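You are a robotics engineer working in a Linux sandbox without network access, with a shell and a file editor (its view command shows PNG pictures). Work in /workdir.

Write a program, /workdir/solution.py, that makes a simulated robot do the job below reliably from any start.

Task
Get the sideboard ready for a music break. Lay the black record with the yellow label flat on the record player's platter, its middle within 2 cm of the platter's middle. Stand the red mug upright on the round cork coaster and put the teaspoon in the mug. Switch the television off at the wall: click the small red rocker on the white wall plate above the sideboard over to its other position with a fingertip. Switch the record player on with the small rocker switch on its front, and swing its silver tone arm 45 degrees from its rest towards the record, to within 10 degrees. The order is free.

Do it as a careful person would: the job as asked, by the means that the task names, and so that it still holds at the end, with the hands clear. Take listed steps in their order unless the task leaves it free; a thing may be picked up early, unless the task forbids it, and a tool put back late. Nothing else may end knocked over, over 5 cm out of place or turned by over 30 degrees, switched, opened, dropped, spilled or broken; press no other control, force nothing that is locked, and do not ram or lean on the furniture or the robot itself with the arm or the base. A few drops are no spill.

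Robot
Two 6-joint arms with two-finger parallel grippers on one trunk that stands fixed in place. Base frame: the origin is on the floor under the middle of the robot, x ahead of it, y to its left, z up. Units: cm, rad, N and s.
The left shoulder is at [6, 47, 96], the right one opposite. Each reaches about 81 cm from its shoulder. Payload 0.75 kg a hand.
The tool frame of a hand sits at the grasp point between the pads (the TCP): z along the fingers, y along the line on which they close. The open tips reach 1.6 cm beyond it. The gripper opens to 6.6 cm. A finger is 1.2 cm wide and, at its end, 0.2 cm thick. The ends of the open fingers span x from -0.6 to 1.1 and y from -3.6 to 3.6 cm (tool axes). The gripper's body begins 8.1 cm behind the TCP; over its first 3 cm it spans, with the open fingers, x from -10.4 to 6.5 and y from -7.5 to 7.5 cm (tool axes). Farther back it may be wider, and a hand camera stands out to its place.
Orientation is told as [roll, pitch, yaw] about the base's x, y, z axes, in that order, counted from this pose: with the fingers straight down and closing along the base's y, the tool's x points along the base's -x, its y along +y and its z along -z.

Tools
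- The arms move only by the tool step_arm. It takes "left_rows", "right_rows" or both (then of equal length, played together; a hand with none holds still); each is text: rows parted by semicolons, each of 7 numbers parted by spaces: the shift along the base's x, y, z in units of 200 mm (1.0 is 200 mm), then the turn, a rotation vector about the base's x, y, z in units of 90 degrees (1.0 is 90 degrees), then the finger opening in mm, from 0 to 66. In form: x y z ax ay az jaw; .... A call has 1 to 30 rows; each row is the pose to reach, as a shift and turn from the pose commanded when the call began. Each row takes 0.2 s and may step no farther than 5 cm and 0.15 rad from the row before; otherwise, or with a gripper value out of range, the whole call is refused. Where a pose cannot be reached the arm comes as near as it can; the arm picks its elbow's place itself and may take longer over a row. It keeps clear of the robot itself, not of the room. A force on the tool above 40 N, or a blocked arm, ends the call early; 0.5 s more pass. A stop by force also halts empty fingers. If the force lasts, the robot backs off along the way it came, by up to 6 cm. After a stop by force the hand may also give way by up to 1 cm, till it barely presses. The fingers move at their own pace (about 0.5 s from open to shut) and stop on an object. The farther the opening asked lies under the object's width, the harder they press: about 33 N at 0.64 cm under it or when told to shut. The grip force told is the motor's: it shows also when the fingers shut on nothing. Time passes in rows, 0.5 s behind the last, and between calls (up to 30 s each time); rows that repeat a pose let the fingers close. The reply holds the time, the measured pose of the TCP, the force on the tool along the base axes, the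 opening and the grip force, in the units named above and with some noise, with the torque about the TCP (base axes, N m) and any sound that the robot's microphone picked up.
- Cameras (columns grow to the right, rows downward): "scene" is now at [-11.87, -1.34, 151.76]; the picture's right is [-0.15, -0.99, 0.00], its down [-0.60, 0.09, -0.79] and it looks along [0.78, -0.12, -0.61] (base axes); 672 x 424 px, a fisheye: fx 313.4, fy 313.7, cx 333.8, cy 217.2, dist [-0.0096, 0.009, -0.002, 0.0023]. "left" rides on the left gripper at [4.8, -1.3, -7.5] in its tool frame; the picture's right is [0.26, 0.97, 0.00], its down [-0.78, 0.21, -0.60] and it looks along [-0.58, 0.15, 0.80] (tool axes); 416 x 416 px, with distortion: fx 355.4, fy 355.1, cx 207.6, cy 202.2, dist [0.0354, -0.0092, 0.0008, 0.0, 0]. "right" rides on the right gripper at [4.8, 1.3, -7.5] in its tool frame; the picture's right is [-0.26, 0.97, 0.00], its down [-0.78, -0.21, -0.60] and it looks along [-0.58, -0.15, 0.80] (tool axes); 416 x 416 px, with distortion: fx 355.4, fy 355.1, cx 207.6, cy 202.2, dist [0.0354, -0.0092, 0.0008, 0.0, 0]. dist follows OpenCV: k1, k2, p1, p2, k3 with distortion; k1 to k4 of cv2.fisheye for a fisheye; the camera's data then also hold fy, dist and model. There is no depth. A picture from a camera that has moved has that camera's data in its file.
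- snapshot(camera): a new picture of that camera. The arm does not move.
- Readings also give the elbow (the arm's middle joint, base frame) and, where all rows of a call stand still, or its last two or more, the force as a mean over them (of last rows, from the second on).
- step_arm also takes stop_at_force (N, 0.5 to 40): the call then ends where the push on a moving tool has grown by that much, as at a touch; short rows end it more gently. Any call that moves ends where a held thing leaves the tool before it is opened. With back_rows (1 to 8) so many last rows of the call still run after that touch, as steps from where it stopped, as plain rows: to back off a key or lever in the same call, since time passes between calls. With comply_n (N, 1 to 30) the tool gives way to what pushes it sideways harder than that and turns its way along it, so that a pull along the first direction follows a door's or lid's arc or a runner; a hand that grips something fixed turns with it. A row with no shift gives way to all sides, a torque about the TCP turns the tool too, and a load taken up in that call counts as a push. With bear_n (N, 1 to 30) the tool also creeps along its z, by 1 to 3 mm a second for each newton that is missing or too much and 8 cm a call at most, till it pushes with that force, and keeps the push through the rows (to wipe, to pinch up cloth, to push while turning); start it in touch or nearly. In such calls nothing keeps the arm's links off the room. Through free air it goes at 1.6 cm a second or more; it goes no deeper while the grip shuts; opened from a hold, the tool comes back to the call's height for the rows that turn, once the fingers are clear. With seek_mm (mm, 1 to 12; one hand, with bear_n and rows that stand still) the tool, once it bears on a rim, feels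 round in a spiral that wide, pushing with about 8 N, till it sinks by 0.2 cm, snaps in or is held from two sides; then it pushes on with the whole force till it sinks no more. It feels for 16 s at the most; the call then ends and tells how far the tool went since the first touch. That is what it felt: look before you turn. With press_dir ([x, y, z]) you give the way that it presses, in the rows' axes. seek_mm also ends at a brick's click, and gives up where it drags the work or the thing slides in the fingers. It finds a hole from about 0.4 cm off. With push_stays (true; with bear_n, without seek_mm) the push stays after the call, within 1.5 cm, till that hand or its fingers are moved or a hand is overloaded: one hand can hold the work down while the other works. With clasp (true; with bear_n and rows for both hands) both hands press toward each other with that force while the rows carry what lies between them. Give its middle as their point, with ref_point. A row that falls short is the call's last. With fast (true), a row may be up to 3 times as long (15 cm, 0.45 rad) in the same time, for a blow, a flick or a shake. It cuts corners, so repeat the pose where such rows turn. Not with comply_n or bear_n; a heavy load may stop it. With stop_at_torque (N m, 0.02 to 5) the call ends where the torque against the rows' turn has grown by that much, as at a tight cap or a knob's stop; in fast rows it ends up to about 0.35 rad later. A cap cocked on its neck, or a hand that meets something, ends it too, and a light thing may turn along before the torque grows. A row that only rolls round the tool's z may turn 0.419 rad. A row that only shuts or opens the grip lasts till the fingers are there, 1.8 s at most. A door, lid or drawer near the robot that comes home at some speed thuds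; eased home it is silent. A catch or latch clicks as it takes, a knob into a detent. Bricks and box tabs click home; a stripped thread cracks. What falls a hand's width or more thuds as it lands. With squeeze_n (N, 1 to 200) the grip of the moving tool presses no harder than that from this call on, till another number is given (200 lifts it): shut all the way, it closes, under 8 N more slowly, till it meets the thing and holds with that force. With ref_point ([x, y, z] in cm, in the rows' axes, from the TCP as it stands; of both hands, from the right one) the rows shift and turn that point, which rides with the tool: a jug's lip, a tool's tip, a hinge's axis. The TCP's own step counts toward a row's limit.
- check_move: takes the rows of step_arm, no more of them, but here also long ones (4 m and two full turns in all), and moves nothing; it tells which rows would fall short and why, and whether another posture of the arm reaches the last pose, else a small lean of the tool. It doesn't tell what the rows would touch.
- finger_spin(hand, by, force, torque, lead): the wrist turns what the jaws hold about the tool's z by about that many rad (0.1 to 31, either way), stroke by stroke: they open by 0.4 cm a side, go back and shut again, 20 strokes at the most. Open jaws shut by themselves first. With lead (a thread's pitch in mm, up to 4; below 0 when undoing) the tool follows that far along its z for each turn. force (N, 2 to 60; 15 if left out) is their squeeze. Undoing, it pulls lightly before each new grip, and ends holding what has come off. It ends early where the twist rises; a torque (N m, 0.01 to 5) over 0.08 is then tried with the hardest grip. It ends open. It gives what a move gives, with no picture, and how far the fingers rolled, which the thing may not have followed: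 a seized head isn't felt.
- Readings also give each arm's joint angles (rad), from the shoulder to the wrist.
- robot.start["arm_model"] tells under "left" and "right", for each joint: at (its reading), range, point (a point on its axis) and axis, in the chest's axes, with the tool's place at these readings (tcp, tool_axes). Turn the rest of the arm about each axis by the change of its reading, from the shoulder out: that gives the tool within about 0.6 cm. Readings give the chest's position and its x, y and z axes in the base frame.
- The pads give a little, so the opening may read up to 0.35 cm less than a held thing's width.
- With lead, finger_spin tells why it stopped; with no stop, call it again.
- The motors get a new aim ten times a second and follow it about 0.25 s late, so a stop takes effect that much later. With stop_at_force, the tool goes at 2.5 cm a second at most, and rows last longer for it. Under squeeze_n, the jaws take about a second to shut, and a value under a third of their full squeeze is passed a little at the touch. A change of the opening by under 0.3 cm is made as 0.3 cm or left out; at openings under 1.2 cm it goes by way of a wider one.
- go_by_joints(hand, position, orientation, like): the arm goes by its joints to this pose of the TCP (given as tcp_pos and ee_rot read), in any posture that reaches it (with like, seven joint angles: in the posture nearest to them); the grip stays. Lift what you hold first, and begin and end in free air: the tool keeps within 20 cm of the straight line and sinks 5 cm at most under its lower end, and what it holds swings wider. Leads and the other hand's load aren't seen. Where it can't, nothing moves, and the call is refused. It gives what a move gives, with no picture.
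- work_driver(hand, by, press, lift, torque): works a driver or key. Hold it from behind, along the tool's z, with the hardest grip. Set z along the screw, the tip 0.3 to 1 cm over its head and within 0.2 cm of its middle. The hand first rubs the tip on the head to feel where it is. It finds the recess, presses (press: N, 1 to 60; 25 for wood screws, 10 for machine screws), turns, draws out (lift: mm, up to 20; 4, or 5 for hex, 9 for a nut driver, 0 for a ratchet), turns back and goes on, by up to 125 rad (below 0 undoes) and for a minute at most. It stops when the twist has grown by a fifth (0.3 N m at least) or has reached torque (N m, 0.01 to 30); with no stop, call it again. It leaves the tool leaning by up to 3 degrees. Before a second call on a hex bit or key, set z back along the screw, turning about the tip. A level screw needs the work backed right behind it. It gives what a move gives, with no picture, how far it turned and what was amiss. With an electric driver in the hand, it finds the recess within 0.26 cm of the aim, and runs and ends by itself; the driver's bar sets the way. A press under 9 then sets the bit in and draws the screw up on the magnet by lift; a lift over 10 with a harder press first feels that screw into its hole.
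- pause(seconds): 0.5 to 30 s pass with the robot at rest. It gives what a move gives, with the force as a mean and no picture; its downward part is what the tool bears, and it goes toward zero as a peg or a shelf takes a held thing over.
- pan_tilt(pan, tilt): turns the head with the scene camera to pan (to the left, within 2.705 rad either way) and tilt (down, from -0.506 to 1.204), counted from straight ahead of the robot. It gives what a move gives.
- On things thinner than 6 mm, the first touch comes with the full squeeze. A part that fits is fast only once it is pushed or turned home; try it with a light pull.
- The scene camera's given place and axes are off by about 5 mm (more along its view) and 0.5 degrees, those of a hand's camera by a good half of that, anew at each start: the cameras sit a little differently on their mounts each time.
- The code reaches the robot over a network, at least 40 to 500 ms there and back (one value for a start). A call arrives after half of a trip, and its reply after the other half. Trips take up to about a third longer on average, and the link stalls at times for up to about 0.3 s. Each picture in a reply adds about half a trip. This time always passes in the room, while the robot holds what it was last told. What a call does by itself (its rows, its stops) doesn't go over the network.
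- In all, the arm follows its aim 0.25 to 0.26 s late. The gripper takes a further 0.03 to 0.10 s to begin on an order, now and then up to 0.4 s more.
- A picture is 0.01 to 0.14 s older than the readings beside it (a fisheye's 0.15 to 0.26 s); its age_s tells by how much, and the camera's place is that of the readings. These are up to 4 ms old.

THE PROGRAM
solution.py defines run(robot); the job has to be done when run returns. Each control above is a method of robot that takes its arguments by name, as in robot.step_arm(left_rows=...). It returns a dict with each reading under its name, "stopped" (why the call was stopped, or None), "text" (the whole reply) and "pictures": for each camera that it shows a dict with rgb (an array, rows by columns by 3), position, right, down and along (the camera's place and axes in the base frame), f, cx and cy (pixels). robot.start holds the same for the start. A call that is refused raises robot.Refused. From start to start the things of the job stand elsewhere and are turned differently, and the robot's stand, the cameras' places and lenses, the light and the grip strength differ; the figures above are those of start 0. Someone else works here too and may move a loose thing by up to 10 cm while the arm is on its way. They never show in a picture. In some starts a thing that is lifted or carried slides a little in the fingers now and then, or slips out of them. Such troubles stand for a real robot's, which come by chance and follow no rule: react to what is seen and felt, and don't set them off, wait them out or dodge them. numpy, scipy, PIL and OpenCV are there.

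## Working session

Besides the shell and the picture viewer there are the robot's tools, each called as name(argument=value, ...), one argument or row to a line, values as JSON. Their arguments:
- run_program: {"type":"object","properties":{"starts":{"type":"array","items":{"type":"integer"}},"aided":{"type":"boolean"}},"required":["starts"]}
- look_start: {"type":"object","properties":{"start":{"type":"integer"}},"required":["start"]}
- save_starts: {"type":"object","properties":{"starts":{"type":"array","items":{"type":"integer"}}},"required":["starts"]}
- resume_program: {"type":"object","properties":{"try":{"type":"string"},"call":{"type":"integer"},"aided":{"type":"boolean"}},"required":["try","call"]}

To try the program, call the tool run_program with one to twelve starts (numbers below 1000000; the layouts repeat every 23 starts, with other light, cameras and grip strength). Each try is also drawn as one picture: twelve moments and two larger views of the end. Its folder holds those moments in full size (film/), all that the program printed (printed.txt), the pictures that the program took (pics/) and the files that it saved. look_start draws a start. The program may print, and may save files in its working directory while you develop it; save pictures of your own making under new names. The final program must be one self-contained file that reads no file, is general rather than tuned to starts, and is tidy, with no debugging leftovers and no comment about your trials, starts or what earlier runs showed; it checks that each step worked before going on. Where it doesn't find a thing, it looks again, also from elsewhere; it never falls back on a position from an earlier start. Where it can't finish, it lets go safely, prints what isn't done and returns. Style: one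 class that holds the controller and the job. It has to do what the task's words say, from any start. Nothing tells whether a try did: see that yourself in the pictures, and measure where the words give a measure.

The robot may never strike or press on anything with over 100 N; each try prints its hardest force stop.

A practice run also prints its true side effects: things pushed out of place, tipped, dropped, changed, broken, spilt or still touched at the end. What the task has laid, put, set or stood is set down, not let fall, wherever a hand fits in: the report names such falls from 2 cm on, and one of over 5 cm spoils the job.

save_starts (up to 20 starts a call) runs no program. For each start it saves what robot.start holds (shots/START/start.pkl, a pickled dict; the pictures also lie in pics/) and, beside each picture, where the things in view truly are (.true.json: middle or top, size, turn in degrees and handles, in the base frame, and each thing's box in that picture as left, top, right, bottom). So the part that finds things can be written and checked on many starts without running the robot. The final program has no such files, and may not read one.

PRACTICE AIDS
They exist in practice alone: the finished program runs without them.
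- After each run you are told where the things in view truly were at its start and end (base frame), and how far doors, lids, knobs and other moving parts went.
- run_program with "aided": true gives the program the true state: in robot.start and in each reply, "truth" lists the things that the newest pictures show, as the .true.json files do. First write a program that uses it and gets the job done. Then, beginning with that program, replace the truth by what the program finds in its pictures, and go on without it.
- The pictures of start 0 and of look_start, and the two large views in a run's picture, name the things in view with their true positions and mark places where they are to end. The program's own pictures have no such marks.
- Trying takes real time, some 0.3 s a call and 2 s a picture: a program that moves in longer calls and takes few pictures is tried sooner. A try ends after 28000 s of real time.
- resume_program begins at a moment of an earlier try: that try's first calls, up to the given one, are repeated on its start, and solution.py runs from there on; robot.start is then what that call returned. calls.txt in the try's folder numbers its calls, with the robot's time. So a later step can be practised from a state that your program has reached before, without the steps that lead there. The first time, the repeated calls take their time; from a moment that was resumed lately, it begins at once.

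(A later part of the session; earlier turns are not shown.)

```bash
cd /workdir/dev; cat d_job.py
```

```text
    # ------------------------------------------------------------ finding the things

    def enter(self, view, name):
        """Finds a thing in a picture, along with what belongs to it."""
        if not self.find(view, name):
            return False
        if name == 'player':
            self.put('tone arm', frame(TONE_PIVOT), np.zeros(6), 'player')
            self.put('player rocker', frame(PLAYER_ROCKER), [0.05] * 3 + [0, ROCKER_THROW, 0], 'player')
        if name == 'record' and self.place(name)[2] > BOARD + 3 and self.miss('record') > 25:
            self.put('jar', self.pose(name), np.zeros(6))
        if name == 'mug':
            pose = self.pose(name)
            yaw, _ = self.best_turn(view, pose, np.arange(0, 360, 5), 'red', HANDLE_LINE, body=SHAPES[name][0])
            self.put(name, pose @ spin(2, yaw), [0.4, 0.4, 0, 0, 0, 0])
        return True

    def best_turn(self, view, pose, yaws, cue, points, beside=(), body=None):
        """The turn about a pose's z at which points show a cue best, against those beside them, and how well."""
        eye = self.place(view['camera'])

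        def shown(points, yaw):
            world = apply(pose @ spin(2, yaw * DEG), points)
            pixels = self.pixels(view, world)
            seen = sample(view['free'], pixels) > 0.99
            if body:
                seen &= ~hidden_by(body['planes'] @ inverse(pose), 2 * world - eye, eye, 0.3)
            return np.where(seen, np.minimum(sample(view['cues'][cue], pixels), 0.5), np.nan)

        scores = [np.nan_to_num(shown(points, yaw) - np.max([shown(side, yaw) for side in beside] or [0], 0)).mean()
                  for yaw in yaws]
        scores = ndimage.gaussian_filter1d(scores, 1)
        return yaws[np.argmax(scores)] * DEG, scores.max()

    def survey(self):
        """Parks the arms and takes a picture with the head camera."""
        for hand in HANDS:
            self.park(hand)
        self.overview = self.snapshot('scene')
        self.learn(self.overview)
        return self.overview

    def search(self, *names):
        """Finds things with the head camera, turned if need be, or else with the hands' cameras."""
        missing = names
        for pan, tilt in ((-0.15, 0.85), (0.35, 0.7), (-0.55, 0.7)):
            if missing:
                self.command('pan_tilt', pan=pan, tilt=tilt)
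                view = self.survey()
                missing = [name for name in missing if not self.enter(view, name)]
        for y in (-37, -57, -17, 3) if 'player' in self.nodes and 'wall plate' in self.nodes else ():
            target = apply(self.pose('player'), (0, y, 0))
            if missing and any(self.viewpoints(hand, target, 42, ALL_ROUND, 'room') for hand in HANDS):
                view = self.view_of(target, 42, 'room', ALL_ROUND)
                missing = [name for name in missing if not self.enter(view, name)]
        if missing:
            self.ruled_out.clear()
            raise RuntimeError('cannot find the ' + ' or the '.join(missing))

    def use(self, hand):
        """Gets an arm ready: the other one parked, its own errors learnt from its fingers and a few landmarks."""
        self.park(HANDS[hand == 'right'])
        self.set_jaws(hand, WIDE)
        if hand in self.calibrated:
            return
        self.park(hand)
        self.learn(self.snapshot(hand), [hand])
        options = [self.viewpoints(hand, apply(self.pose(name), point), 37, ALL_ROUND, name, least=7)
                   for name, point in (('player', (2, -4, 8)), ('record', (0, 0, 0))) if name in self.nodes]
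        used, good = [], 0
        for found in [found for found in options if found] * 6:
            used.append(max(found, key=lambda o: o[0] + 0.6 * min([2] + [np.linalg.norm(o[1] - q) for q in used]))[1])
            self.travel(hand, used[-1])
            good += bool(self.look(hand))
            if good == 3:
                return self.calibrated.add(hand)
        raise RuntimeError(f'the {hand} camera cannot make out the player')

    def view_of(self, target, distance, owner, sights):
        """Takes a picture of a point with a hand's camera, from a side not tried before."""
        for hand in sorted(HANDS, key=lambda h: np.linalg.norm(target - SHOULDER[h]) - 12 * (h in self.calibrated)):
            options = self.viewpoints(hand, target, distance, sights, owner)
            if options and hand not in self.calibrated:
                self.use(hand)
                options = self.viewpoints(hand, target, distance, sights, owner)
            if options:
                break
        else:
            raise RuntimeError(f'neither hand can get a view of the {owner}')
        self.use(hand)
        tried = self.tried_views.setdefault(owner, [])
        tried.append(max(options, key=lambda o: o[0] - 0.15 * np.linalg.norm(o[1] - self.joints[hand])
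                         - sum(np.linalg.norm(o[1] - q) < 0.7 for q in tried))[1])
        self.travel(hand, tried[-1])
        view = self.snapshot(hand)
        self.learn(view, [name for name in LANDMARKS if name != owner])
        return view

    def inspect(self, name, sights=ALL_ROUND):
        """Measures a loose thing from close by, and returns the picture."""
        for attempt in range(6):
            if name not in self.nodes:
                self.search(name)
            place = self.place(name)
            view = self.view_of(place + UP * (MUG_HEIGHT - 2) * (name == 'mug'), 30, name, sights)
            if self.enter(view, name):
                return view
            if attempt:
                self.ruled_out.setdefault(name, []).append(place)
        raise RuntimeError(f'cannot make out the {name}')

    # ------------------------------------------------------------ carrying

    def best_placing(self, hand, name, support, held, near, obstacles, margin=1.0):
        """The best way to set down a thing held like this: (score, tool poses on its support, joints)."""
        base, body = self.pose(support), hand_points(JAWS_TO_LEAVE[name])
        around, load = self.obstacles([name, support]), hull_points(name, held)
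        load = load[apply(inverse(held), load)[:, 2] > 0.5] if name == 'mug' else load[:0]
        best = None
        for liking, stroke in placings(name, held, support):
            poses = [base @ pose for pose in stroke]
            rated = self.rate(hand, poses, obstacles, body[body[:, 2] < -0.5], 0.5 * margin, 0.4 * margin)
            if rated:
                room = min(gap(around, apply(pose, load)) for pose in poses) if len(load) else 1
                score = rated[0] + liking - 0.12 * np.linalg.norm(rated[1][0] - near) + min(room, 1)
                if room > 0.2 * margin and (best is None or score > best[0]):
                    best = score, stroke, rated[1][0]
        return best

    def plan(self, name, support):
        """The best way to take a thing so that it can be set down: (hand, tool poses on it, joints), or None."""
        pose, obstacles, picks = self.pose(name), self.obstacles([name]), []
        body = hand_points(JAWS_TO_TAKE[name])
        for hand, (liking, stroke) in itertools.product(HANDS, grasps(name)):
            rated = self.rate(hand, [pose @ p for p in stroke], obstacles, body[body[:, 2] < -0.5])
            if rated and self.clearance(hand, rated[1][0], obstacles, hand_points(WIDE)) > 1:
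                picks.append((rated[0] + liking + 0.3 * (hand in self.calibrated), hand, stroke, rated[1][0]))
        plans = []
        for score, hand, stroke, joints in sorted(picks, key=lambda pick: -pick[0]):
            placing = self.best_placing(hand, name, support, in_hand(name, stroke[-1]), joints, obstacles)
            plans += [(score + placing[0], hand, stroke, joints)] if placing else []
            if len(plans) == 25:
                break
        return max(plans, key=lambda plan: plan[0])[1:] if plans else None

    def pick(self, name, hand, stroke, joints):
        """Goes to a thing, looks whether it is still there, takes it and lifts it."""
        self.use(hand)
        self.travel(hand, joints)
        self.loosen(name, [0.3, 0.3, 0, 0, 0, 0.02 * (name == 'spoon')])
        if name not in self.look(hand, name):
            raise RuntimeError(f'the {name} is no longer where it was')
        _, near, grip = [self.pose(name) @ pose for pose in stroke]
        self.set_jaws(hand, JAWS_TO_TAKE[name])
        self.settle(hand, near)
        if self.glide(hand, grip, step=0.6) > 0.9:
            raise RuntimeError(f'something is in the way at the {name}')
        self.set_jaws(hand, 0)
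        self.held[hand], self.taken_from = name, (grip, self.place(name)[2])
        self.put(name, in_hand(name, inverse(self.pose(name)) @ self.pose(hand)), [0.25] * 3 + [2 * DEG] * 3, hand)
        self.glide(hand, raised(grip, 4.5))
        if not self.holds(hand):
            raise RuntimeError(f'the {name} is not in the fingers')

    def holds(self, hand):
        """Whether a hand still has its load, by the jaws' width and by sight; learns how the load sits."""
        name = self.held[hand]
        least, most = HELD_WIDTH[name]
        if not least < self.opening[hand] < most:
            return False
        self.loosen(name, [0.4] * 3 + [4 * DEG] * 3)
        return any(name in self.look(eye, name) for eye in (hand, 'scene')) or name != 'record'

    def set_down(self, name, support, hand):
        """Takes the held thing to its place, lets go and draws back."""
        held = inverse(self.pose(hand)) @ self.pose(name)
        placing = self.best_placing(hand, name, support, held, self.joints[hand], self.obstacles(), margin=0.4)
        if placing is None:
            raise RuntimeError(f'there is no way to set the {name} down')
        self.travel(hand, placing[2])
        if not self.holds(hand):
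            raise RuntimeError(f'the {name} has left the fingers')
        self.look('scene', name)
        slid = held @ inverse(self.pose(name)) @ self.pose(hand)
        _, near, end = [self.pose(support) @ pose @ slid for pose in placing[1]]
        self.settle(hand, near)
        self.glide(hand, end, step=0.5, touch=True)
        self.delivered.add((name, support))
        self.release(hand, self.place(support)[2] + TOP_OF[support] if support in TOP_OF else None)
        self.withdraw(hand)

    def release(self, hand, level=None):
        """Opens the fingers. The thing then stands at this level; without one it has to be found anew."""
        name, self.held[hand] = self.held[hand], None
        pose = self.pose(name)
        self.forget(name)
        if level is not None:
            self.put(name, frame((*pose[:2, 3], level)) @ spin(2, yaw_of(pose)), [0.6, 0.6, 0, 0, 0, 0])
        self.set_jaws(hand, JAWS_TO_LEAVE[name])

    def carry(self, name, support):
        """Moves a thing that has just been measured; False where neither arm can."""
        plan = self.plan(name, support)
        if plan is not None:
            self.pick(name, *plan)
            self.set_down(name, support, plan[0])
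        return plan is not None

    def free_spots(self, name):
        """Places where the sideboard is seen to be bare, first those that both arms reach well."""
        view, obstacles = self.survey(), self.obstacles([name, 'room'])
        bare = colour_classes(view['rgb'])['bare']
        places = apply(self.pose('player'), block(np.arange(-12, 17, 4), np.arange(-72, -20, 4), [0]))
        places = [place for place in places
                  if gap(obstacles, place + np.vstack([drum(4.5, 0.1, 9), drum(2, 0.1, 9)])) > 1.5
                  and sample(bare, self.pixels(view, place + np.vstack([ring(4.5, 0), ring(2, 0)]))).mean() > 0.9]
        return sorted(places, key=lambda place: max(np.linalg.norm(place - SHOULDER[hand]) for hand in HANDS))

    def set_aside(self, name, then):
        """Moves a thing to a free spot, such that it or another one can then be brought to its place."""
        node, places = self.nodes[name], self.free_spots(name)
        for place, yaw in itertools.product(places[:6], (0, 90, 180, 270, 45, 135, 225, 315)):
            self.put('free spot', frame(place) @ spin(2, yaw * DEG), np.zeros(6))
            self.nodes[name] = self.nodes['free spot']
            helps = gap(self.obstacles([name, 'room']), hull_points(name, self.pose(name))) > 1
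            helps = helps and self.plan(then, GOES_TO[then]) is not None
            self.nodes[name] = node
            if helps and self.carry(name, 'free spot'):
                return
        raise RuntimeError(f'neither arm can bring the {then} to the {GOES_TO[then]}')

    def best_stroke(self, options, opening, name):
        """Of (liking, tool poses, tag) the best for either hand: (hand, tag, joints at its start)."""
        obstacles, body, rated = self.obstacles([name]), hand_points(opening), []
        for (liking, stroke, tag), hand in itertools.product(options, HANDS):
            entry = self.rate(hand, stroke, obstacles, body[body[:, 2] < -1])
            if entry and self.clearance(hand, entry[1][0], obstacles, hand_points(WIDE)) > 1:
                rated.append((entry[0] + liking + 0.3 * (hand in self.calibrated), hand, tag, entry[1][0]))
        if not rated:
            raise RuntimeError(f'cannot reach the {name}')
        hand, tag, joints = max(rated, key=lambda entry: entry[0])[1:]
        self.use(hand)
        self.travel(hand, joints)
        self.look(hand)
        return hand, tag

    def push_record(self):
        """Slides the record to the platter's middle, with two fingertips against its rim."""
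        def stroke(tilt, roll):
            goal = self.place('platter')
            start = np.r_[self.place('record')[:2], goal[2]]
            azimuth = np.arctan2(goal[1] - start[1], goal[0] - start[0])
            tool = pointing((0, 0, 0), 0, tilt * DEG, roll * DEG)
            pad = apply(tool, np.linspace(*finger(1, 0, FINGER[:2]).reshape(2, 4, 3), 20).reshape(-1, 3))
            level = pad[:, 2].min() + 0.85
            leading = pad[np.argmax(pad[:, 0] - 4 * abs(pad[:, 2] - level)), 0]
            touching = spin(2, azimuth) @ frame((-np.sqrt(RECORD_RADIUS ** 2 - 4) - leading, 0, 0.1 - level)) @ tool
            behind = frame(start - 1.3 * spin(2, azimuth)[:3, 0]) @ touching
            return [raised(backed(behind, 2), 4), raised(behind, 2), behind, frame(goal) @ touching]

        ways = itertools.product(range(-45, 66, 10), (0, 180))
        hand, way = self.best_stroke([(0, stroke(*way), way) for way in ways], 4.0, 'record')
        _, above, behind, end = stroke(*way)
        self.set_jaws(hand, 4.0)
        self.settle(hand, above, behind)
        self.glide(hand, end, step=0.5)
        back = frame(1.2 * unit(behind[:3, 3] - end[:3, 3])) @ end
        self.glide(hand, back, raised(back, 5))
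        self.set_jaws(hand, WIDE)
        self.put('record', self.pose('platter'), [0.6, 0.6, 0, 0, 0, 0])

    # ------------------------------------------------------------ tone arm and rockers

    def tone_arm_angle(self):
        """Measures how far the tone arm stands from its rest, toward the record."""
        view = self.view_of(apply(self.pose('player'), TONE_PIVOT + (-8, 3, 0)), 34, 'tone arm', ALL_ROUND)
        tube = block(np.arange(-12.5, -2.5, 0.5), (-0.15, 0, 0.15), [0.8])
        yaw, clearness = self.best_turn(view, self.pose('player') @ frame(TONE_PIVOT), np.arange(-60, 6, 0.5),
                                        'white', tube, [tube + (0, side, 0) for side in (-1.1, 1.1)])
        if clearness < 0.08:
            raise RuntimeError('cannot make out the tone arm')
        self.nodes['tone arm'] = ('player', frame(TONE_PIVOT) @ spin(2, yaw))
        return -yaw

    def swing_tone_arm(self, start):
        """Takes the tone arm lightly by its pin and leads it round."""
        def stroke(azimuth, tilt, roll):
            pins = [apply(self.pose('player') @ frame(TONE_PIVOT) @ spin(2, -angle), TONE_PIN + (0, 0, 0.2))
                    for angle in np.linspace(start, TONE_GOAL, 7)]
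            arc = [backed(pointing(pin, azimuth * DEG, tilt * DEG, roll * DEG), TIP - 0.7) for pin in pins]
            return [raised(backed(arc[0], 4), 2), raised(arc[0], 2), *arc, raised(backed(arc[-1], 3), 5)]

        ways = itertools.product(range(-90, 91, 15), (15, 30, 45), (0, 180))
        hand, way = self.best_stroke([(-0.01 * way[1], stroke(*way), way) for way in ways], 3.0, 'tone arm')
        _, near, pin, *arc, _ = stroke(*way)
        self.set_jaws(hand, 3.0)
        self.settle(hand, near)
        self.settle(hand, pin)
        self.set_jaws(hand, 0, squeeze=12)
        if not 0.4 < self.opening[hand] < 1.2:
            raise RuntimeError("the fingers missed the tone arm's pin")
        self.glide(hand, *arc)
        self.nodes['tone arm'] = ('player', frame(TONE_PIVOT) @ spin(2, -TONE_GOAL))
        self.set_jaws(hand, 2.6)
        self.withdraw(hand)

    def rocker_lean(self, name):
        """Measures from the side how a rocker leans: above zero where its lower half stands out."""
        view = self.view_of(self.place(name), 20, name, ASIDE)
        parent, seat = self.nodes[name]

        def fit(lean):
            self.put(name, frame(seat[:3, 3]) @ spin(1, lean), [0.1] * 3 + [0, 6 * DEG, 0], parent)
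            errors, _, shares = self.match(view, [name])
            change = errors[self.slots[name]][4]
            return shares.get(name, 0) - abs(change), lean + change

        quality, lean = max(fit(side * ROCKER_THROW) for side in (1, 0, -1))
        fit(lean)
        if quality < 0.7 or not self.learn(view, [name]):
            raise RuntimeError(f'cannot make out how the {name} stands')
        return lean

    def press_rocker(self, name, side, force):
        """Presses the lower (1) or upper (-1) end of a rocker home with the shut fingertips."""
        def stroke(tool):
            seat = frame(self.place(name)) @ spin(2, yaw_of(self.pose(name)))
            tips = apply(tool, np.vstack([finger(jaw, 0, FINGER[:1]) for jaw in (1, -1)]))
            leading = np.average(tips, 0, np.exp(8 * tips[:, 0]))
            end = apply(spin(1, side * ROCKER_THROW), (ROCKER[:, 0].min(), 0, -side * 0.8 * ROCKER[:, 2].max()))
            near, close, touching = (seat @ frame(end - leading - (short, 0, 0)) @ tool for short in (1.8, 0.4, 0))
            return [raised(backed(near, 2), 2), near, close, touching]

        def rake(tool):
            """The angle by which the fingers' upper side leans away from the rocker."""
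            tips, roots = (apply(tool, np.vstack([finger(jaw, 0, FINGER[k:k + 1]) for jaw in (1, -1)])) for k in (0, 2))
            return np.arctan2(tips[:, 0] - roots[:, 0], roots[:, 2] - tips[:, 2]).min()

        tools = [pointing((0, 0, 0), *np.array(way) * DEG)
                 for way in itertools.product(range(-45, 46, 15), range(35, 76, 5), (0, 90, 180, -90))]
        options = [(4 * min(rake(tool), 30 * DEG) + tool[0, 2], stroke(tool), tool) for tool in tools]
        hand, tool = self.best_stroke(options, 0, name)
        away, near, close, touching = stroke(tool)
        self.set_jaws(hand, 0)
        self.settle(hand, near)
        try:
            self.glide(hand, close, step=0.4)
            self.press(hand, unit(touching[:3, 3] - near[:3, 3]), 2.4, force)
        finally:
            self.glide(hand, near)
            self.glide(hand, away)
            self.set_jaws(hand, WIDE)

    # ------------------------------------------------------------ the job
    # Each chore looks first. It returns True if all is as it should be, and else does the next move.

    def find_things(self):
        self.search(*[name for name in ('player', 'wall plate', 'record', 'radio') if name not in self.nodes])
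        for name in ('mug', 'coaster', 'spoon'):
            self.enter(self.overview, name)
        return True

    def lay_record(self):
        self.inspect('record')
        on_platter = self.miss('record') < 7 and abs(self.place('record')[2] - self.place('platter')[2]) < 1.2
        if on_platter and self.miss('record') < 1.2:
            return True
        if on_platter:
            self.push_record()
        elif not self.carry('record', 'platter'):
            self.inspect('mug')
            self.set_aside('mug', then='record')

    def stand_mug(self):
        if 'mug' in self.nodes and 'coaster' in self.nodes and self.miss('mug') < 3:
            view, last_seen = self.inspect('mug', ABOVE), self.pose('coaster')
            if not self.enter(view, 'coaster'):         # it shows nowhere, so the mug hides it
                self.put('coaster', last_seen, [0.3, 0.3, 0, 0, 0, 0])
            if self.miss('mug') < 1.3:
                return True
        else:
            self.inspect('coaster')
            self.inspect('mug')
        if not self.carry('mug', 'coaster'):
            self.set_aside('mug', then='mug')

    def put_spoon_in(self):
        view = self.inspect('mug', ABOVE)
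        if ('spoon', 'mug') in self.delivered and 'spoon' not in self.nodes:
            view['cues']['grey'] = colour_classes(view['rgb'])['metal']
            _, clearness = self.best_turn(view, self.pose('mug'), np.arange(0, 360, 3), 'grey', SPOON_IN_MUG,
                                          [SPOON_IN_MUG + (0, side, 0) for side in (-1.3, 1.3)])
            if clearness > 0.29:
                return True
        self.inspect('spoon')
        if not self.carry('spoon', 'mug'):
            self.set_aside('spoon', then='spoon')

    def set_tone_arm(self):
        angle = self.tone_arm_angle()
        if abs(angle - TONE_GOAL) < 6 * DEG:
            return True
        self.swing_tone_arm(angle)

    def switch(self, name):
        lean = self.rocker_lean(name)
        side = self.first_side.setdefault(name, np.sign(lean))
        if side * lean < -0.6 * ROCKER_THROW:
            return True
        self.presses[name] = self.presses.get(name, 0) + 1
        self.press_rocker(name, side, min(8 + 3 * self.presses[name], 17))

    def recover(self):
        """After trouble: what is still held goes back to where it was taken, and the hands draw clear."""
        for hand in HANDS:
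            if self.held[hand]:
                grip, level = self.taken_from
                above = raised(grip, 4.5)
                near = np.linalg.norm(self.place(hand) - above[:3, 3]) < 6
                if self.holds(hand) or (near and self.held[hand] == 'record'):
                    posture = self.joints_for(hand, above, self.joints[hand])
                    if not near and posture is not None:
                        self.travel(hand, posture)
                    self.glide(hand, above, grip, touch=True)
                    self.release(hand, level)
                else:
                    self.release(hand)
            if self.jaws[hand] != WIDE:
                self.set_jaws(hand, max(self.jaws[hand], 2.6))
                self.withdraw(hand)

    def see_through(self, chore, tries=12):
        """Repeats a chore till it is seen to be done; returns the last trouble if it never is."""
        troubles = ['it did not come right']
        for _ in range(tries):
            try:
                self.recover()
                if chore():
                    return None
            except (RuntimeError, self.robot.Refused) as error:
                troubles.append(str(error))
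                print('Trouble:', error)
                if troubles.count(str(error)) == 6:
                    break
        return troubles[-1]

    def all_in_place(self):
        """Whether the head camera sees the record and the mug where they belong."""
        view = self.survey()
        return all(GOES_TO[name] in self.nodes and self.enter(view, name) and self.miss(name) < 2.5
                   for name in ('record', 'mug'))

    def work(self):
        loose = {'lay the record on the platter': self.lay_record,
                 'stand the mug on the coaster': self.stand_mug,
                 'put the teaspoon in the mug': self.put_spoon_in}
        television = {'switch the television off': lambda: self.switch('wall rocker')}
        player = {'swing the tone arm': self.set_tone_arm,
                  'switch the player on': lambda: self.switch('player rocker')}
        undone = dict.fromkeys({**loose, **television, **player}, self.see_through(self.find_things))

        def do(chores):
            undone.update({text: self.see_through(chore) for text, chore in chores.items()})

        if not any(undone.values()):
            do(loose)
            do(television)
            if self.see_through(self.all_in_place, tries=2):
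                do(loose)
            if undone['lay the record on the platter']:
                undone.update(dict.fromkeys(player, 'the record has to lie on the platter first'))
            else:
                do(player)
        self.see_through(lambda: bool(self.survey()))
        for text, trouble in undone.items():
            if trouble:
                print(f'Not done: {text} ({trouble}).')
```

```bash
cd /workdir/dev; cat b_model.py
```

```text
class MusicBreak:
    """The controller and the job."""

    def __init__(self, robot):
        self.robot = robot
        self.joints, self.read, self.opening = {}, {}, {}
        self.nodes, self.slots = {}, {}         # name: (parent, pose on it); name: its errors' places
        self.errors, self.spread = np.zeros(0), np.zeros((0, 0))
        self.looked_from = {}
        self.take_readings(robot.start)
        self.put('room', np.eye(4), np.zeros(6))
        self.put('stand', np.eye(4), [0, 0, 1.0, 0, 0, 0])
        self.put('scene camera', np.eye(4), [0.6, 0.6, 1.0] + [0.6 * DEG] * 3, 'stand')
        for hand in HANDS:
            self.doubt(hand + ' joints', np.array([0.7, 0.7, 0.7, 2.6, 2.6, 3.6]) * DEG)
            self.doubt(hand + ' base', [0.5] * 3 + [0.5 * DEG] * 3)
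            self.doubt(hand + ' play', PLAY)
            mount = inverse(self.read[hand]) @ camera_of(robot.start['pictures'][hand])
            self.put(hand + ' camera', mount, [0.3] * 3 + [0.35 * DEG] * 3, hand)
        self.held, self.jaws = dict.fromkeys(HANDS), dict.fromkeys(HANDS, WIDE)
        self.aim = dict(self.joints)            # the joint angles last commanded
        self.heading = dict.fromkeys(HANDS, np.zeros(6))        # the way each joint last moved, -1 to 1
        self.extra_lags = dict.fromkeys(HANDS, np.zeros((2, 6)))
        self.calibrated, self.delivered, self.tried_views, self.ruled_out = set(), set(), {}, {}
        self.taken_from, self.overview, self.first_side, self.presses = None, None, {}, {}

    # ------------------------------------------------------------ the model

    def take_readings(self, reply):
        self.reply = reply
        for hand in HANDS:
            self.joints[hand] = np.delete(reply[hand + '_joint angles'], 2) * JOINT_SIGN[hand]
            turn = Rotation.from_euler('xyz', reply[hand + '_ee_rot']).as_rotvec()
            self.read[hand] = frame(reply[hand + '_tcp_pos'], turn) @ spin(1, np.pi)
            self.opening[hand] = reply[hand + '_gripper_width']

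    def doubt(self, name, sigma):
        """Starts six errors anew, with these standard deviations or this covariance."""
        if name not in self.slots:
            self.slots[name] = slice(len(self.errors), len(self.errors) + 6)
            self.errors, self.spread = np.pad(self.errors, (0, 6)), np.pad(self.spread, (0, 6))
        slot = self.slots[name]
        self.errors[slot] = self.spread[slot] = self.spread[:, slot] = 0
        self.spread[slot, slot] = np.diag(np.square(sigma)) if np.ndim(sigma) == 1 else sigma

    def loosen(self, name, sigma):
        self.spread[self.slots[name], self.slots[name]] += np.diag(np.square(sigma))

    def put(self, name, pose, sigma, parent=None):
        self.nodes[name] = (parent, pose)
        self.doubt(name, sigma)

    def forget(self, name):
        for other in [other for other, (parent, _) in self.nodes.items() if name in (other, parent)]:
            del self.nodes[other]
            self.doubt(other, np.zeros(6))

    def arm_base(self, hand, errors):
        """Where the arm is truly mounted, against where the readings take it to be."""
        base = errors[self.slots[hand + ' base']]
        return self.pose('stand', errors) @ frame(SHOULDER[hand] + base[:3], base[3:]) @ frame(-SHOULDER[hand])

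    def pose(self, name, errors=None):
        """The true pose of a thing, a camera or a hand."""
        errors = self.errors if errors is None else errors
        if name in HANDS:
            joints, play = self.joints[name], errors[self.slots[name + ' play']]
            bent = links(name, joints + errors[self.slots[name + ' joints']])[2] @ inverse(links(name, joints)[2])
            return self.arm_base(name, errors) @ bent @ self.read[name] @ frame(play[:3], play[3:])
        parent, pose = self.nodes[name]
        own = errors[self.slots[name]]
        pose = pose @ frame(own[:3], own[3:])
        return pose if parent is None else self.pose(parent, errors) @ pose

    def place(self, name):
        return self.pose(name)[:3, 3]

    def miss(self, name):
        """How far a thing is from where it belongs, seen from above."""
        return np.linalg.norm((self.place(name) - self.place(GOES_TO[name]))[:2])

    def held_by(self, name):
        return next((hand for hand in HANDS if self.held[hand] == name), None)

    def solids(self, without=()):
        """Every solid part as (thing's name, its planes in the base frame)."""
        return [(name, piece['planes'] @ inverse(self.pose(name)))
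                for name in self.nodes if name not in without
                for piece in SHAPES.get(name, ()) if piece['planes'] is not None]

    def visible(self, points, eye, owner, margin=0.25):
        seen = np.ones(len(points), bool)
        for name, planes in self.solids(without=(owner, 'room')):
            seen &= ~hidden_by(planes, points, eye, margin)
        return seen

    # ------------------------------------------------------------ seeing

    def snapshot(self, eye):
        """Takes a picture and prepares it for matching."""
        picture = self.robot.snapshot(camera=eye)['pictures'][eye]
        rgb = cv2.GaussianBlur(picture['rgb'].astype(np.float32), (0, 0), 0.7)
        level = max(np.percentile(rgb.mean(-1), 75), 50)
        cues = {cue: rgb @ np.float32(weights) / level for cue, weights in CUES.items()}
        view = {'eye': eye, 'camera': eye + ' camera', 'picture': picture, 'rgb': rgb, 'cues': cues}
        if eye in HANDS:
            self.read[eye] = camera_of(picture) @ inverse(self.nodes[view['camera']][1])
            self.fade_play(eye)
        else:
            self.nodes['scene camera'] = ('stand', camera_of(picture))
        self.mask_hands(view)
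        return view

    def fade_play(self, hand):
        """What was learnt of a hand's small errors holds only near the posture where it was seen."""
        moved = np.linalg.norm(self.joints[hand] - self.looked_from.get(hand, np.inf))
        kept, slot = np.exp(-moved / 0.8 - 0.03), self.slots[hand + ' play']
        self.errors[slot] *= kept
        self.spread[slot] *= kept
        self.spread[:, slot] *= kept
        self.loosen(hand + ' play', PLAY * np.sqrt(1 - kept ** 2))
        self.looked_from[hand] = self.joints[hand]

    def mask_hands(self, view, without=()):
        """Marks where the robot's own fingers and arms cover the picture."""
        covered = np.zeros(view['rgb'].shape[:2], np.uint8)
        to_camera = inverse(self.pose(view['camera']))
        for hand in set(HANDS if view['eye'] == 'scene' else [view['eye']]).difference(without):
            tool = self.pose(hand)
            pieces = [apply(tool, finger(side, self.opening[hand], FINGER[k:k + 2]))
                      for side in (1, -1) for k in range(4)]
            if view['eye'] == 'scene':
                elbow, wrist, _ = links(hand, self.joints[hand])
                cube = block((-3, 3), (-3, 3), (-3, 3))
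                pieces += [apply(tool, GRIPPER_BODY), np.vstack([apply(elbow, cube), apply(wrist, cube)])]
            for corners in pieces:
                corners = apply(to_camera, corners)
                corners[:, 2] = np.maximum(corners[:, 2], 0.5)
                cv2.fillConvexPoly(covered, cv2.convexHull(project(view['picture'], corners).astype(np.int32)), 1)
        view['free'] = np.zeros(covered.shape, np.float32)
        view['free'][3:-3, 3:-3] = 1 - cv2.dilate(covered, np.ones((9, 9)))[3:-3, 3:-3]

    def pixels(self, view, points):
        return project(view['picture'], apply(inverse(self.pose(view['camera'])), points))

    def outlines(self, view, names):
        """Unhidden outline points near the picture: (thing, cue, points, directions, middle) for each part."""
        eye, size = self.place(view['camera']), np.array(view['free'].shape[::-1])
        pieces = [(name, piece) for name in names for piece in SHAPES[name] if piece['cue']]
        found = []
        for name, piece in pieces:
            pose = self.pose(name)
            points, along = outline(piece['corners'], apply(inverse(pose), eye), 0.012)
            world = apply(pose, points)
            keep = (points[:, 2] >= piece['above']) & (abs(self.pixels(view, world) - size / 2) < size * 0.65).all(1)
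            keep &= self.visible(world, eye, name)
            if keep.sum() >= 4:
                found.append((name, piece['cue'], points[keep], along[keep], piece['corners'].mean(0)))
        return found

    def drawn(self, view, outlines, errors, normals=False):
        """Where the outlines fall in the picture, and on request their outward normals."""
        to_camera = inverse(self.pose(view['camera'], errors))
        poses = {name: to_camera @ self.pose(name, errors) for name in {entry[0] for entry in outlines}}
        pixels = project(view['picture'], np.vstack([apply(poses[name], points) for name, _, points, _, _ in outlines]))
        if not normals:
            return pixels
        ahead, within = (project(view['picture'], np.vstack(points)) - pixels for points in zip(*[
            (apply(poses[name], points + 0.01 * along), apply(poses[name], points + 0.01 * (middle - points)))
            for name, _, points, along, middle in outlines]))
        across = unit(np.c_[ahead[:, 1], -ahead[:, 0]])
        return pixels, across * np.where((across * within).sum(1) > 0, -1, 1)[:, None]

    def linearise(self, view, names, root, guess):
        """The outlines at a guess, with the slopes of their pixels along the columns of root."""
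        prior, self.errors = self.errors, self.errors + root @ guess
        self.mask_hands(view, names)
        outlines, errors = self.outlines(view, names), self.errors
        self.errors = prior
        if not outlines:
            return None
        pixels = self.drawn(view, outlines, errors)
        slopes = np.stack([(self.drawn(view, outlines, errors + 0.01 * column) - pixels) / 0.01 for column in root.T], -1)
        owners, cues = (np.concatenate([[entry[k]] * len(entry[2]) for entry in outlines]) for k in (0, 1))
        sizes = np.concatenate([[len(entry[2])] * len(entry[2]) for entry in outlines])
        return outlines, slopes, owners, cues, sizes

    def rough_match(self, view, outlines, slopes, cues):
        """Tries a grid of guesses along the three ways in which the outlines are least certain."""
        pixels, normals = self.drawn(view, outlines, self.errors, normals=True)
        use = cues != 'seam'
        if not use.any():
            return np.zeros(slopes.shape[2])
        blur = 1.5 if view['eye'] == 'scene' else 4.0
        _, sizes, ways = np.linalg.svd(slopes[use].reshape(-1, slopes.shape[2]), full_matrices=False)
        counts = np.minimum(3 * sizes[:3] / np.sqrt(use.sum()) / blur, [16, 16, 4]).astype(int)
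        guesses = block(*[np.arange(-n, n + 1) * 3 / max(n, 1) for n in counts]) @ ways[:3]
        score = -0.3 * (guesses ** 2).sum(1)
        size = np.array(view['free'].shape[::-1])
        for cue in set(cues[use]):
            soft, rows = cv2.GaussianBlur(view['cues'][cue], (0, 0), blur), cues == cue
            slope = np.dstack(np.gradient(soft)[::-1]) * (2.5 * blur * view['free'])[..., None]
            at = np.clip(np.rint(pixels[rows] + np.einsum('nij,gj->gni', slopes[rows], guesses)), 0, size - 1).astype(int)
            score += np.clip(-(slope[at[..., 1], at[..., 0]] * normals[rows]).sum(-1) / 0.3, -0.5, 1).sum(1)
        return guesses[np.argmax(score)]

    def match(self, view, names):
        """Fits the model to a picture: the new errors, their spread, and each thing's share of good points."""
        values, vectors = np.linalg.eigh(self.spread)
        root = vectors[:, values > 1e-11] * np.sqrt(values[values > 1e-11])
        guess = np.zeros(root.shape[1])
        model = self.linearise(view, names, root, guess)
        if model is not None:
            guess = self.rough_match(view, model[0], model[1], model[3])
        for windows in ((6, 4), (3, 2, 2)) if view['eye'] == 'scene' else ((16, 11, 7), (5, 3, 3)):
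            model = self.linearise(view, names, root, guess)
            if model is None:
                return self.errors, self.spread, {}
            outlines, slopes, owners, cues, sizes = model
            for window in windows:
                pixels, normals = self.drawn(view, outlines, self.errors + root @ guess, normals=True)
                offsets, there = edge_offsets(view, cues, pixels, normals, window)
                free = sample(view['free'], pixels) > 0.99
                shown = [name for name in names if (free & (owners == name)).sum() >= 8]
                there &= np.isin(owners, shown)
                rows = np.einsum('ni,nij->nj', normals, slopes)
                wanted, left = offsets + rows @ guess, offsets
                for _ in range(4):
                    weights = there * np.minimum(1, 12 / sizes) / (1 + (3 * left / window) ** 2) / (window / 4) ** 2
                    knowledge = np.eye(len(guess)) + rows.T @ (weights[:, None] * rows)
                    guess = np.linalg.solve(knowledge, rows.T @ (weights * wanted))
                    left = wanted - rows @ guess
        good = there & (abs(left) < (0.9 if view['eye'] == 'scene' else 1.8))
        shares = {name: good[free & (owners == name)].mean() for name in shown}
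        view['fit'] = (pixels, good, free, cues, owners, left, normals, guess @ guess)
        if guess @ guess > 45:
            shares = {name: min(share, 0.49) - (name in GOES_TO) for name, share in shares.items()}
        return self.errors + root @ guess, root @ np.linalg.solve(knowledge, root.T), shares

    def learn(self, view, names=LANDMARKS):
        """Takes in the things that a picture confirms and returns their names."""
        names = [name for name in dict.fromkeys(names) if name in self.nodes]
        if 'platter' in names and 'record' in self.nodes and not self.held_by('record') and self.miss('record') < 10:
            names.remove('platter')
        while names:
            errors, spread, shares = self.match(view, names)
            view['shares'] = {**view.get('shares', {}), **shares}
            if not shares:
                break
            worst = min(shares, key=shares.get)
            if shares[worst] >= 0.5:
                self.errors, self.spread = errors, (spread + spread.T) / 2
                return set(shares)
            names = [name for name in shares if name != worst]
        return set()

    def look(self, eye, *names):
        return self.learn(self.snapshot(eye), LANDMARKS + names)

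    def overhead(self, view, colour, height):
        """A colour class as a plan of the level at this height."""
        if 'classes' not in view:
            view['classes'] = colour_classes(view['rgb'])
        pixels = self.pixels(view, np.dstack([PLAN, np.full(PLAN.shape[:2], height)]))
        return cv2.remap(view['classes'][colour] * view['free'], pixels.astype(np.float32), None, cv2.INTER_LINEAR)

    def candidates(self, view, name, height=BOARD):
        """The few poses at which a picture looks most like the thing, as (score, pose), best first."""
        yaws, patches = PATTERNS[name]
        plans = [self.overhead(view, colour, height + above) for colour, above, _, _ in patches]
        scores = np.ones((len(yaws),) + PLAN.shape[:2], np.float32)
        for score, yaw in zip(scores, yaws):
            for plan, (_, _, cells, enough) in zip(plans, patches):
                cells = np.rint(cells @ spin(2, yaw * DEG)[:2, :2].T / CELL).astype(int)
                reach = abs(cells).max()
                kernel = np.zeros((2 * reach + 1,) * 2, np.float32)
                np.add.at(kernel, tuple((cells + reach).T), 1 / len(cells))
                score *= np.clip(cv2.filter2D(plan, -1, kernel, borderType=cv2.BORDER_CONSTANT) / enough, 0, 1)
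        found = []
        while len(found) < 3 and scores.max() > 0.12:
            k, i, j = np.unravel_index(np.argmax(scores), scores.shape)
            found.append((scores.max(), frame((*PLAN[i, j], height)) @ spin(2, yaws[k] * DEG)))
            scores[:, np.linalg.norm(PLAN - PLAN[i, j], axis=-1) < 6] = 0
        return found

    def along_sight(self, view, place, sigma):
        """The covariance of a place that is known across the line of sight and little along it."""
        sight = np.r_[unit(place - self.place(view['camera'])), 0, 0, 0]
        return np.diag([0.5, 0.5, 0.5, 0, 0, 0]) + sigma ** 2 * np.outer(sight, sight)

    def find(self, view, name):
        """Searches a whole picture for a thing and enters it in the model."""
        self.forget(name)
        if name == 'wall plate':
            return self.find_wall_plate(view)
        levels = (0, 3, 6, 7.5, 9, 12) if name == 'record' else (0,)
        found = [entry for level in levels for entry in self.candidates(view, name, BOARD + level)]
        faint = name == 'radio' or (name in ('coaster', 'mug', 'spoon') and view['eye'] == 'scene')
        if faint:
            found = [entry for entry in found if all(np.linalg.norm(entry[1][:2, 3] - place[:2]) > 3
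                                                     for place in self.ruled_out.get(name, ()))]
        for score, pose in sorted(found, key=lambda entry: -entry[0])[:3]:
            turns = 5 * DEG * (name in ('player', 'spoon'))
            sigma = self.along_sight(view, pose[:3, 3], 4) if name == 'record' else [1, 1, 0, 0, 0, turns]
            self.put(name, pose, sigma)
            if name == 'player':
                self.put('platter', frame(PLATTER), np.zeros(6), 'player')
            if name == 'mug' and 'coaster' in self.nodes and self.miss('mug') < 6:
                self.put(name, raised(pose, COASTER_HEIGHT), sigma)
            view.setdefault('scores', {})[name] = score
            if score > 0.15 if faint else name in self.learn(view, [name] + ['platter'] * (name == 'player')):
                return True
        self.forget(name)
        return False

    def find_wall_plate(self, view):
        """The wall rocker is a small red spot amid white, on the wall behind the sideboard."""
        depth = np.nonzero(self.overhead(view, 'bare', BOARD).sum(1) * CELL > 15)[0]
        count, labels = cv2.connectedComponents(view['classes']['red'].astype(np.uint8))
        camera = self.pose(view['camera'])
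        for label in range(1, count if len(depth) else 0):
            sight = camera[:3, :3] @ ray_of(view['picture'], np.argwhere(labels == label).mean(0)[::-1])
            place = camera[:3, 3] + sight * (PLAN[depth[-1], 0, 0] - 2 - camera[0, 3]) / sight[0]
            around = self.pixels(view, place + ring(3.0, 0)[:, [2, 0, 1]])
            if place[2] > BOARD + 12 and sample(view['classes']['pale'], around).mean() > 0.85:
                self.put('wall plate', frame(place), self.along_sight(view, place, 2))
                self.put('wall rocker', np.eye(4), [0, 0, 0, 0, ROCKER_THROW, 0], 'wall plate')
                if self.learn(view, ['wall rocker']):
                    return True
        self.forget('wall plate')
        return False
```

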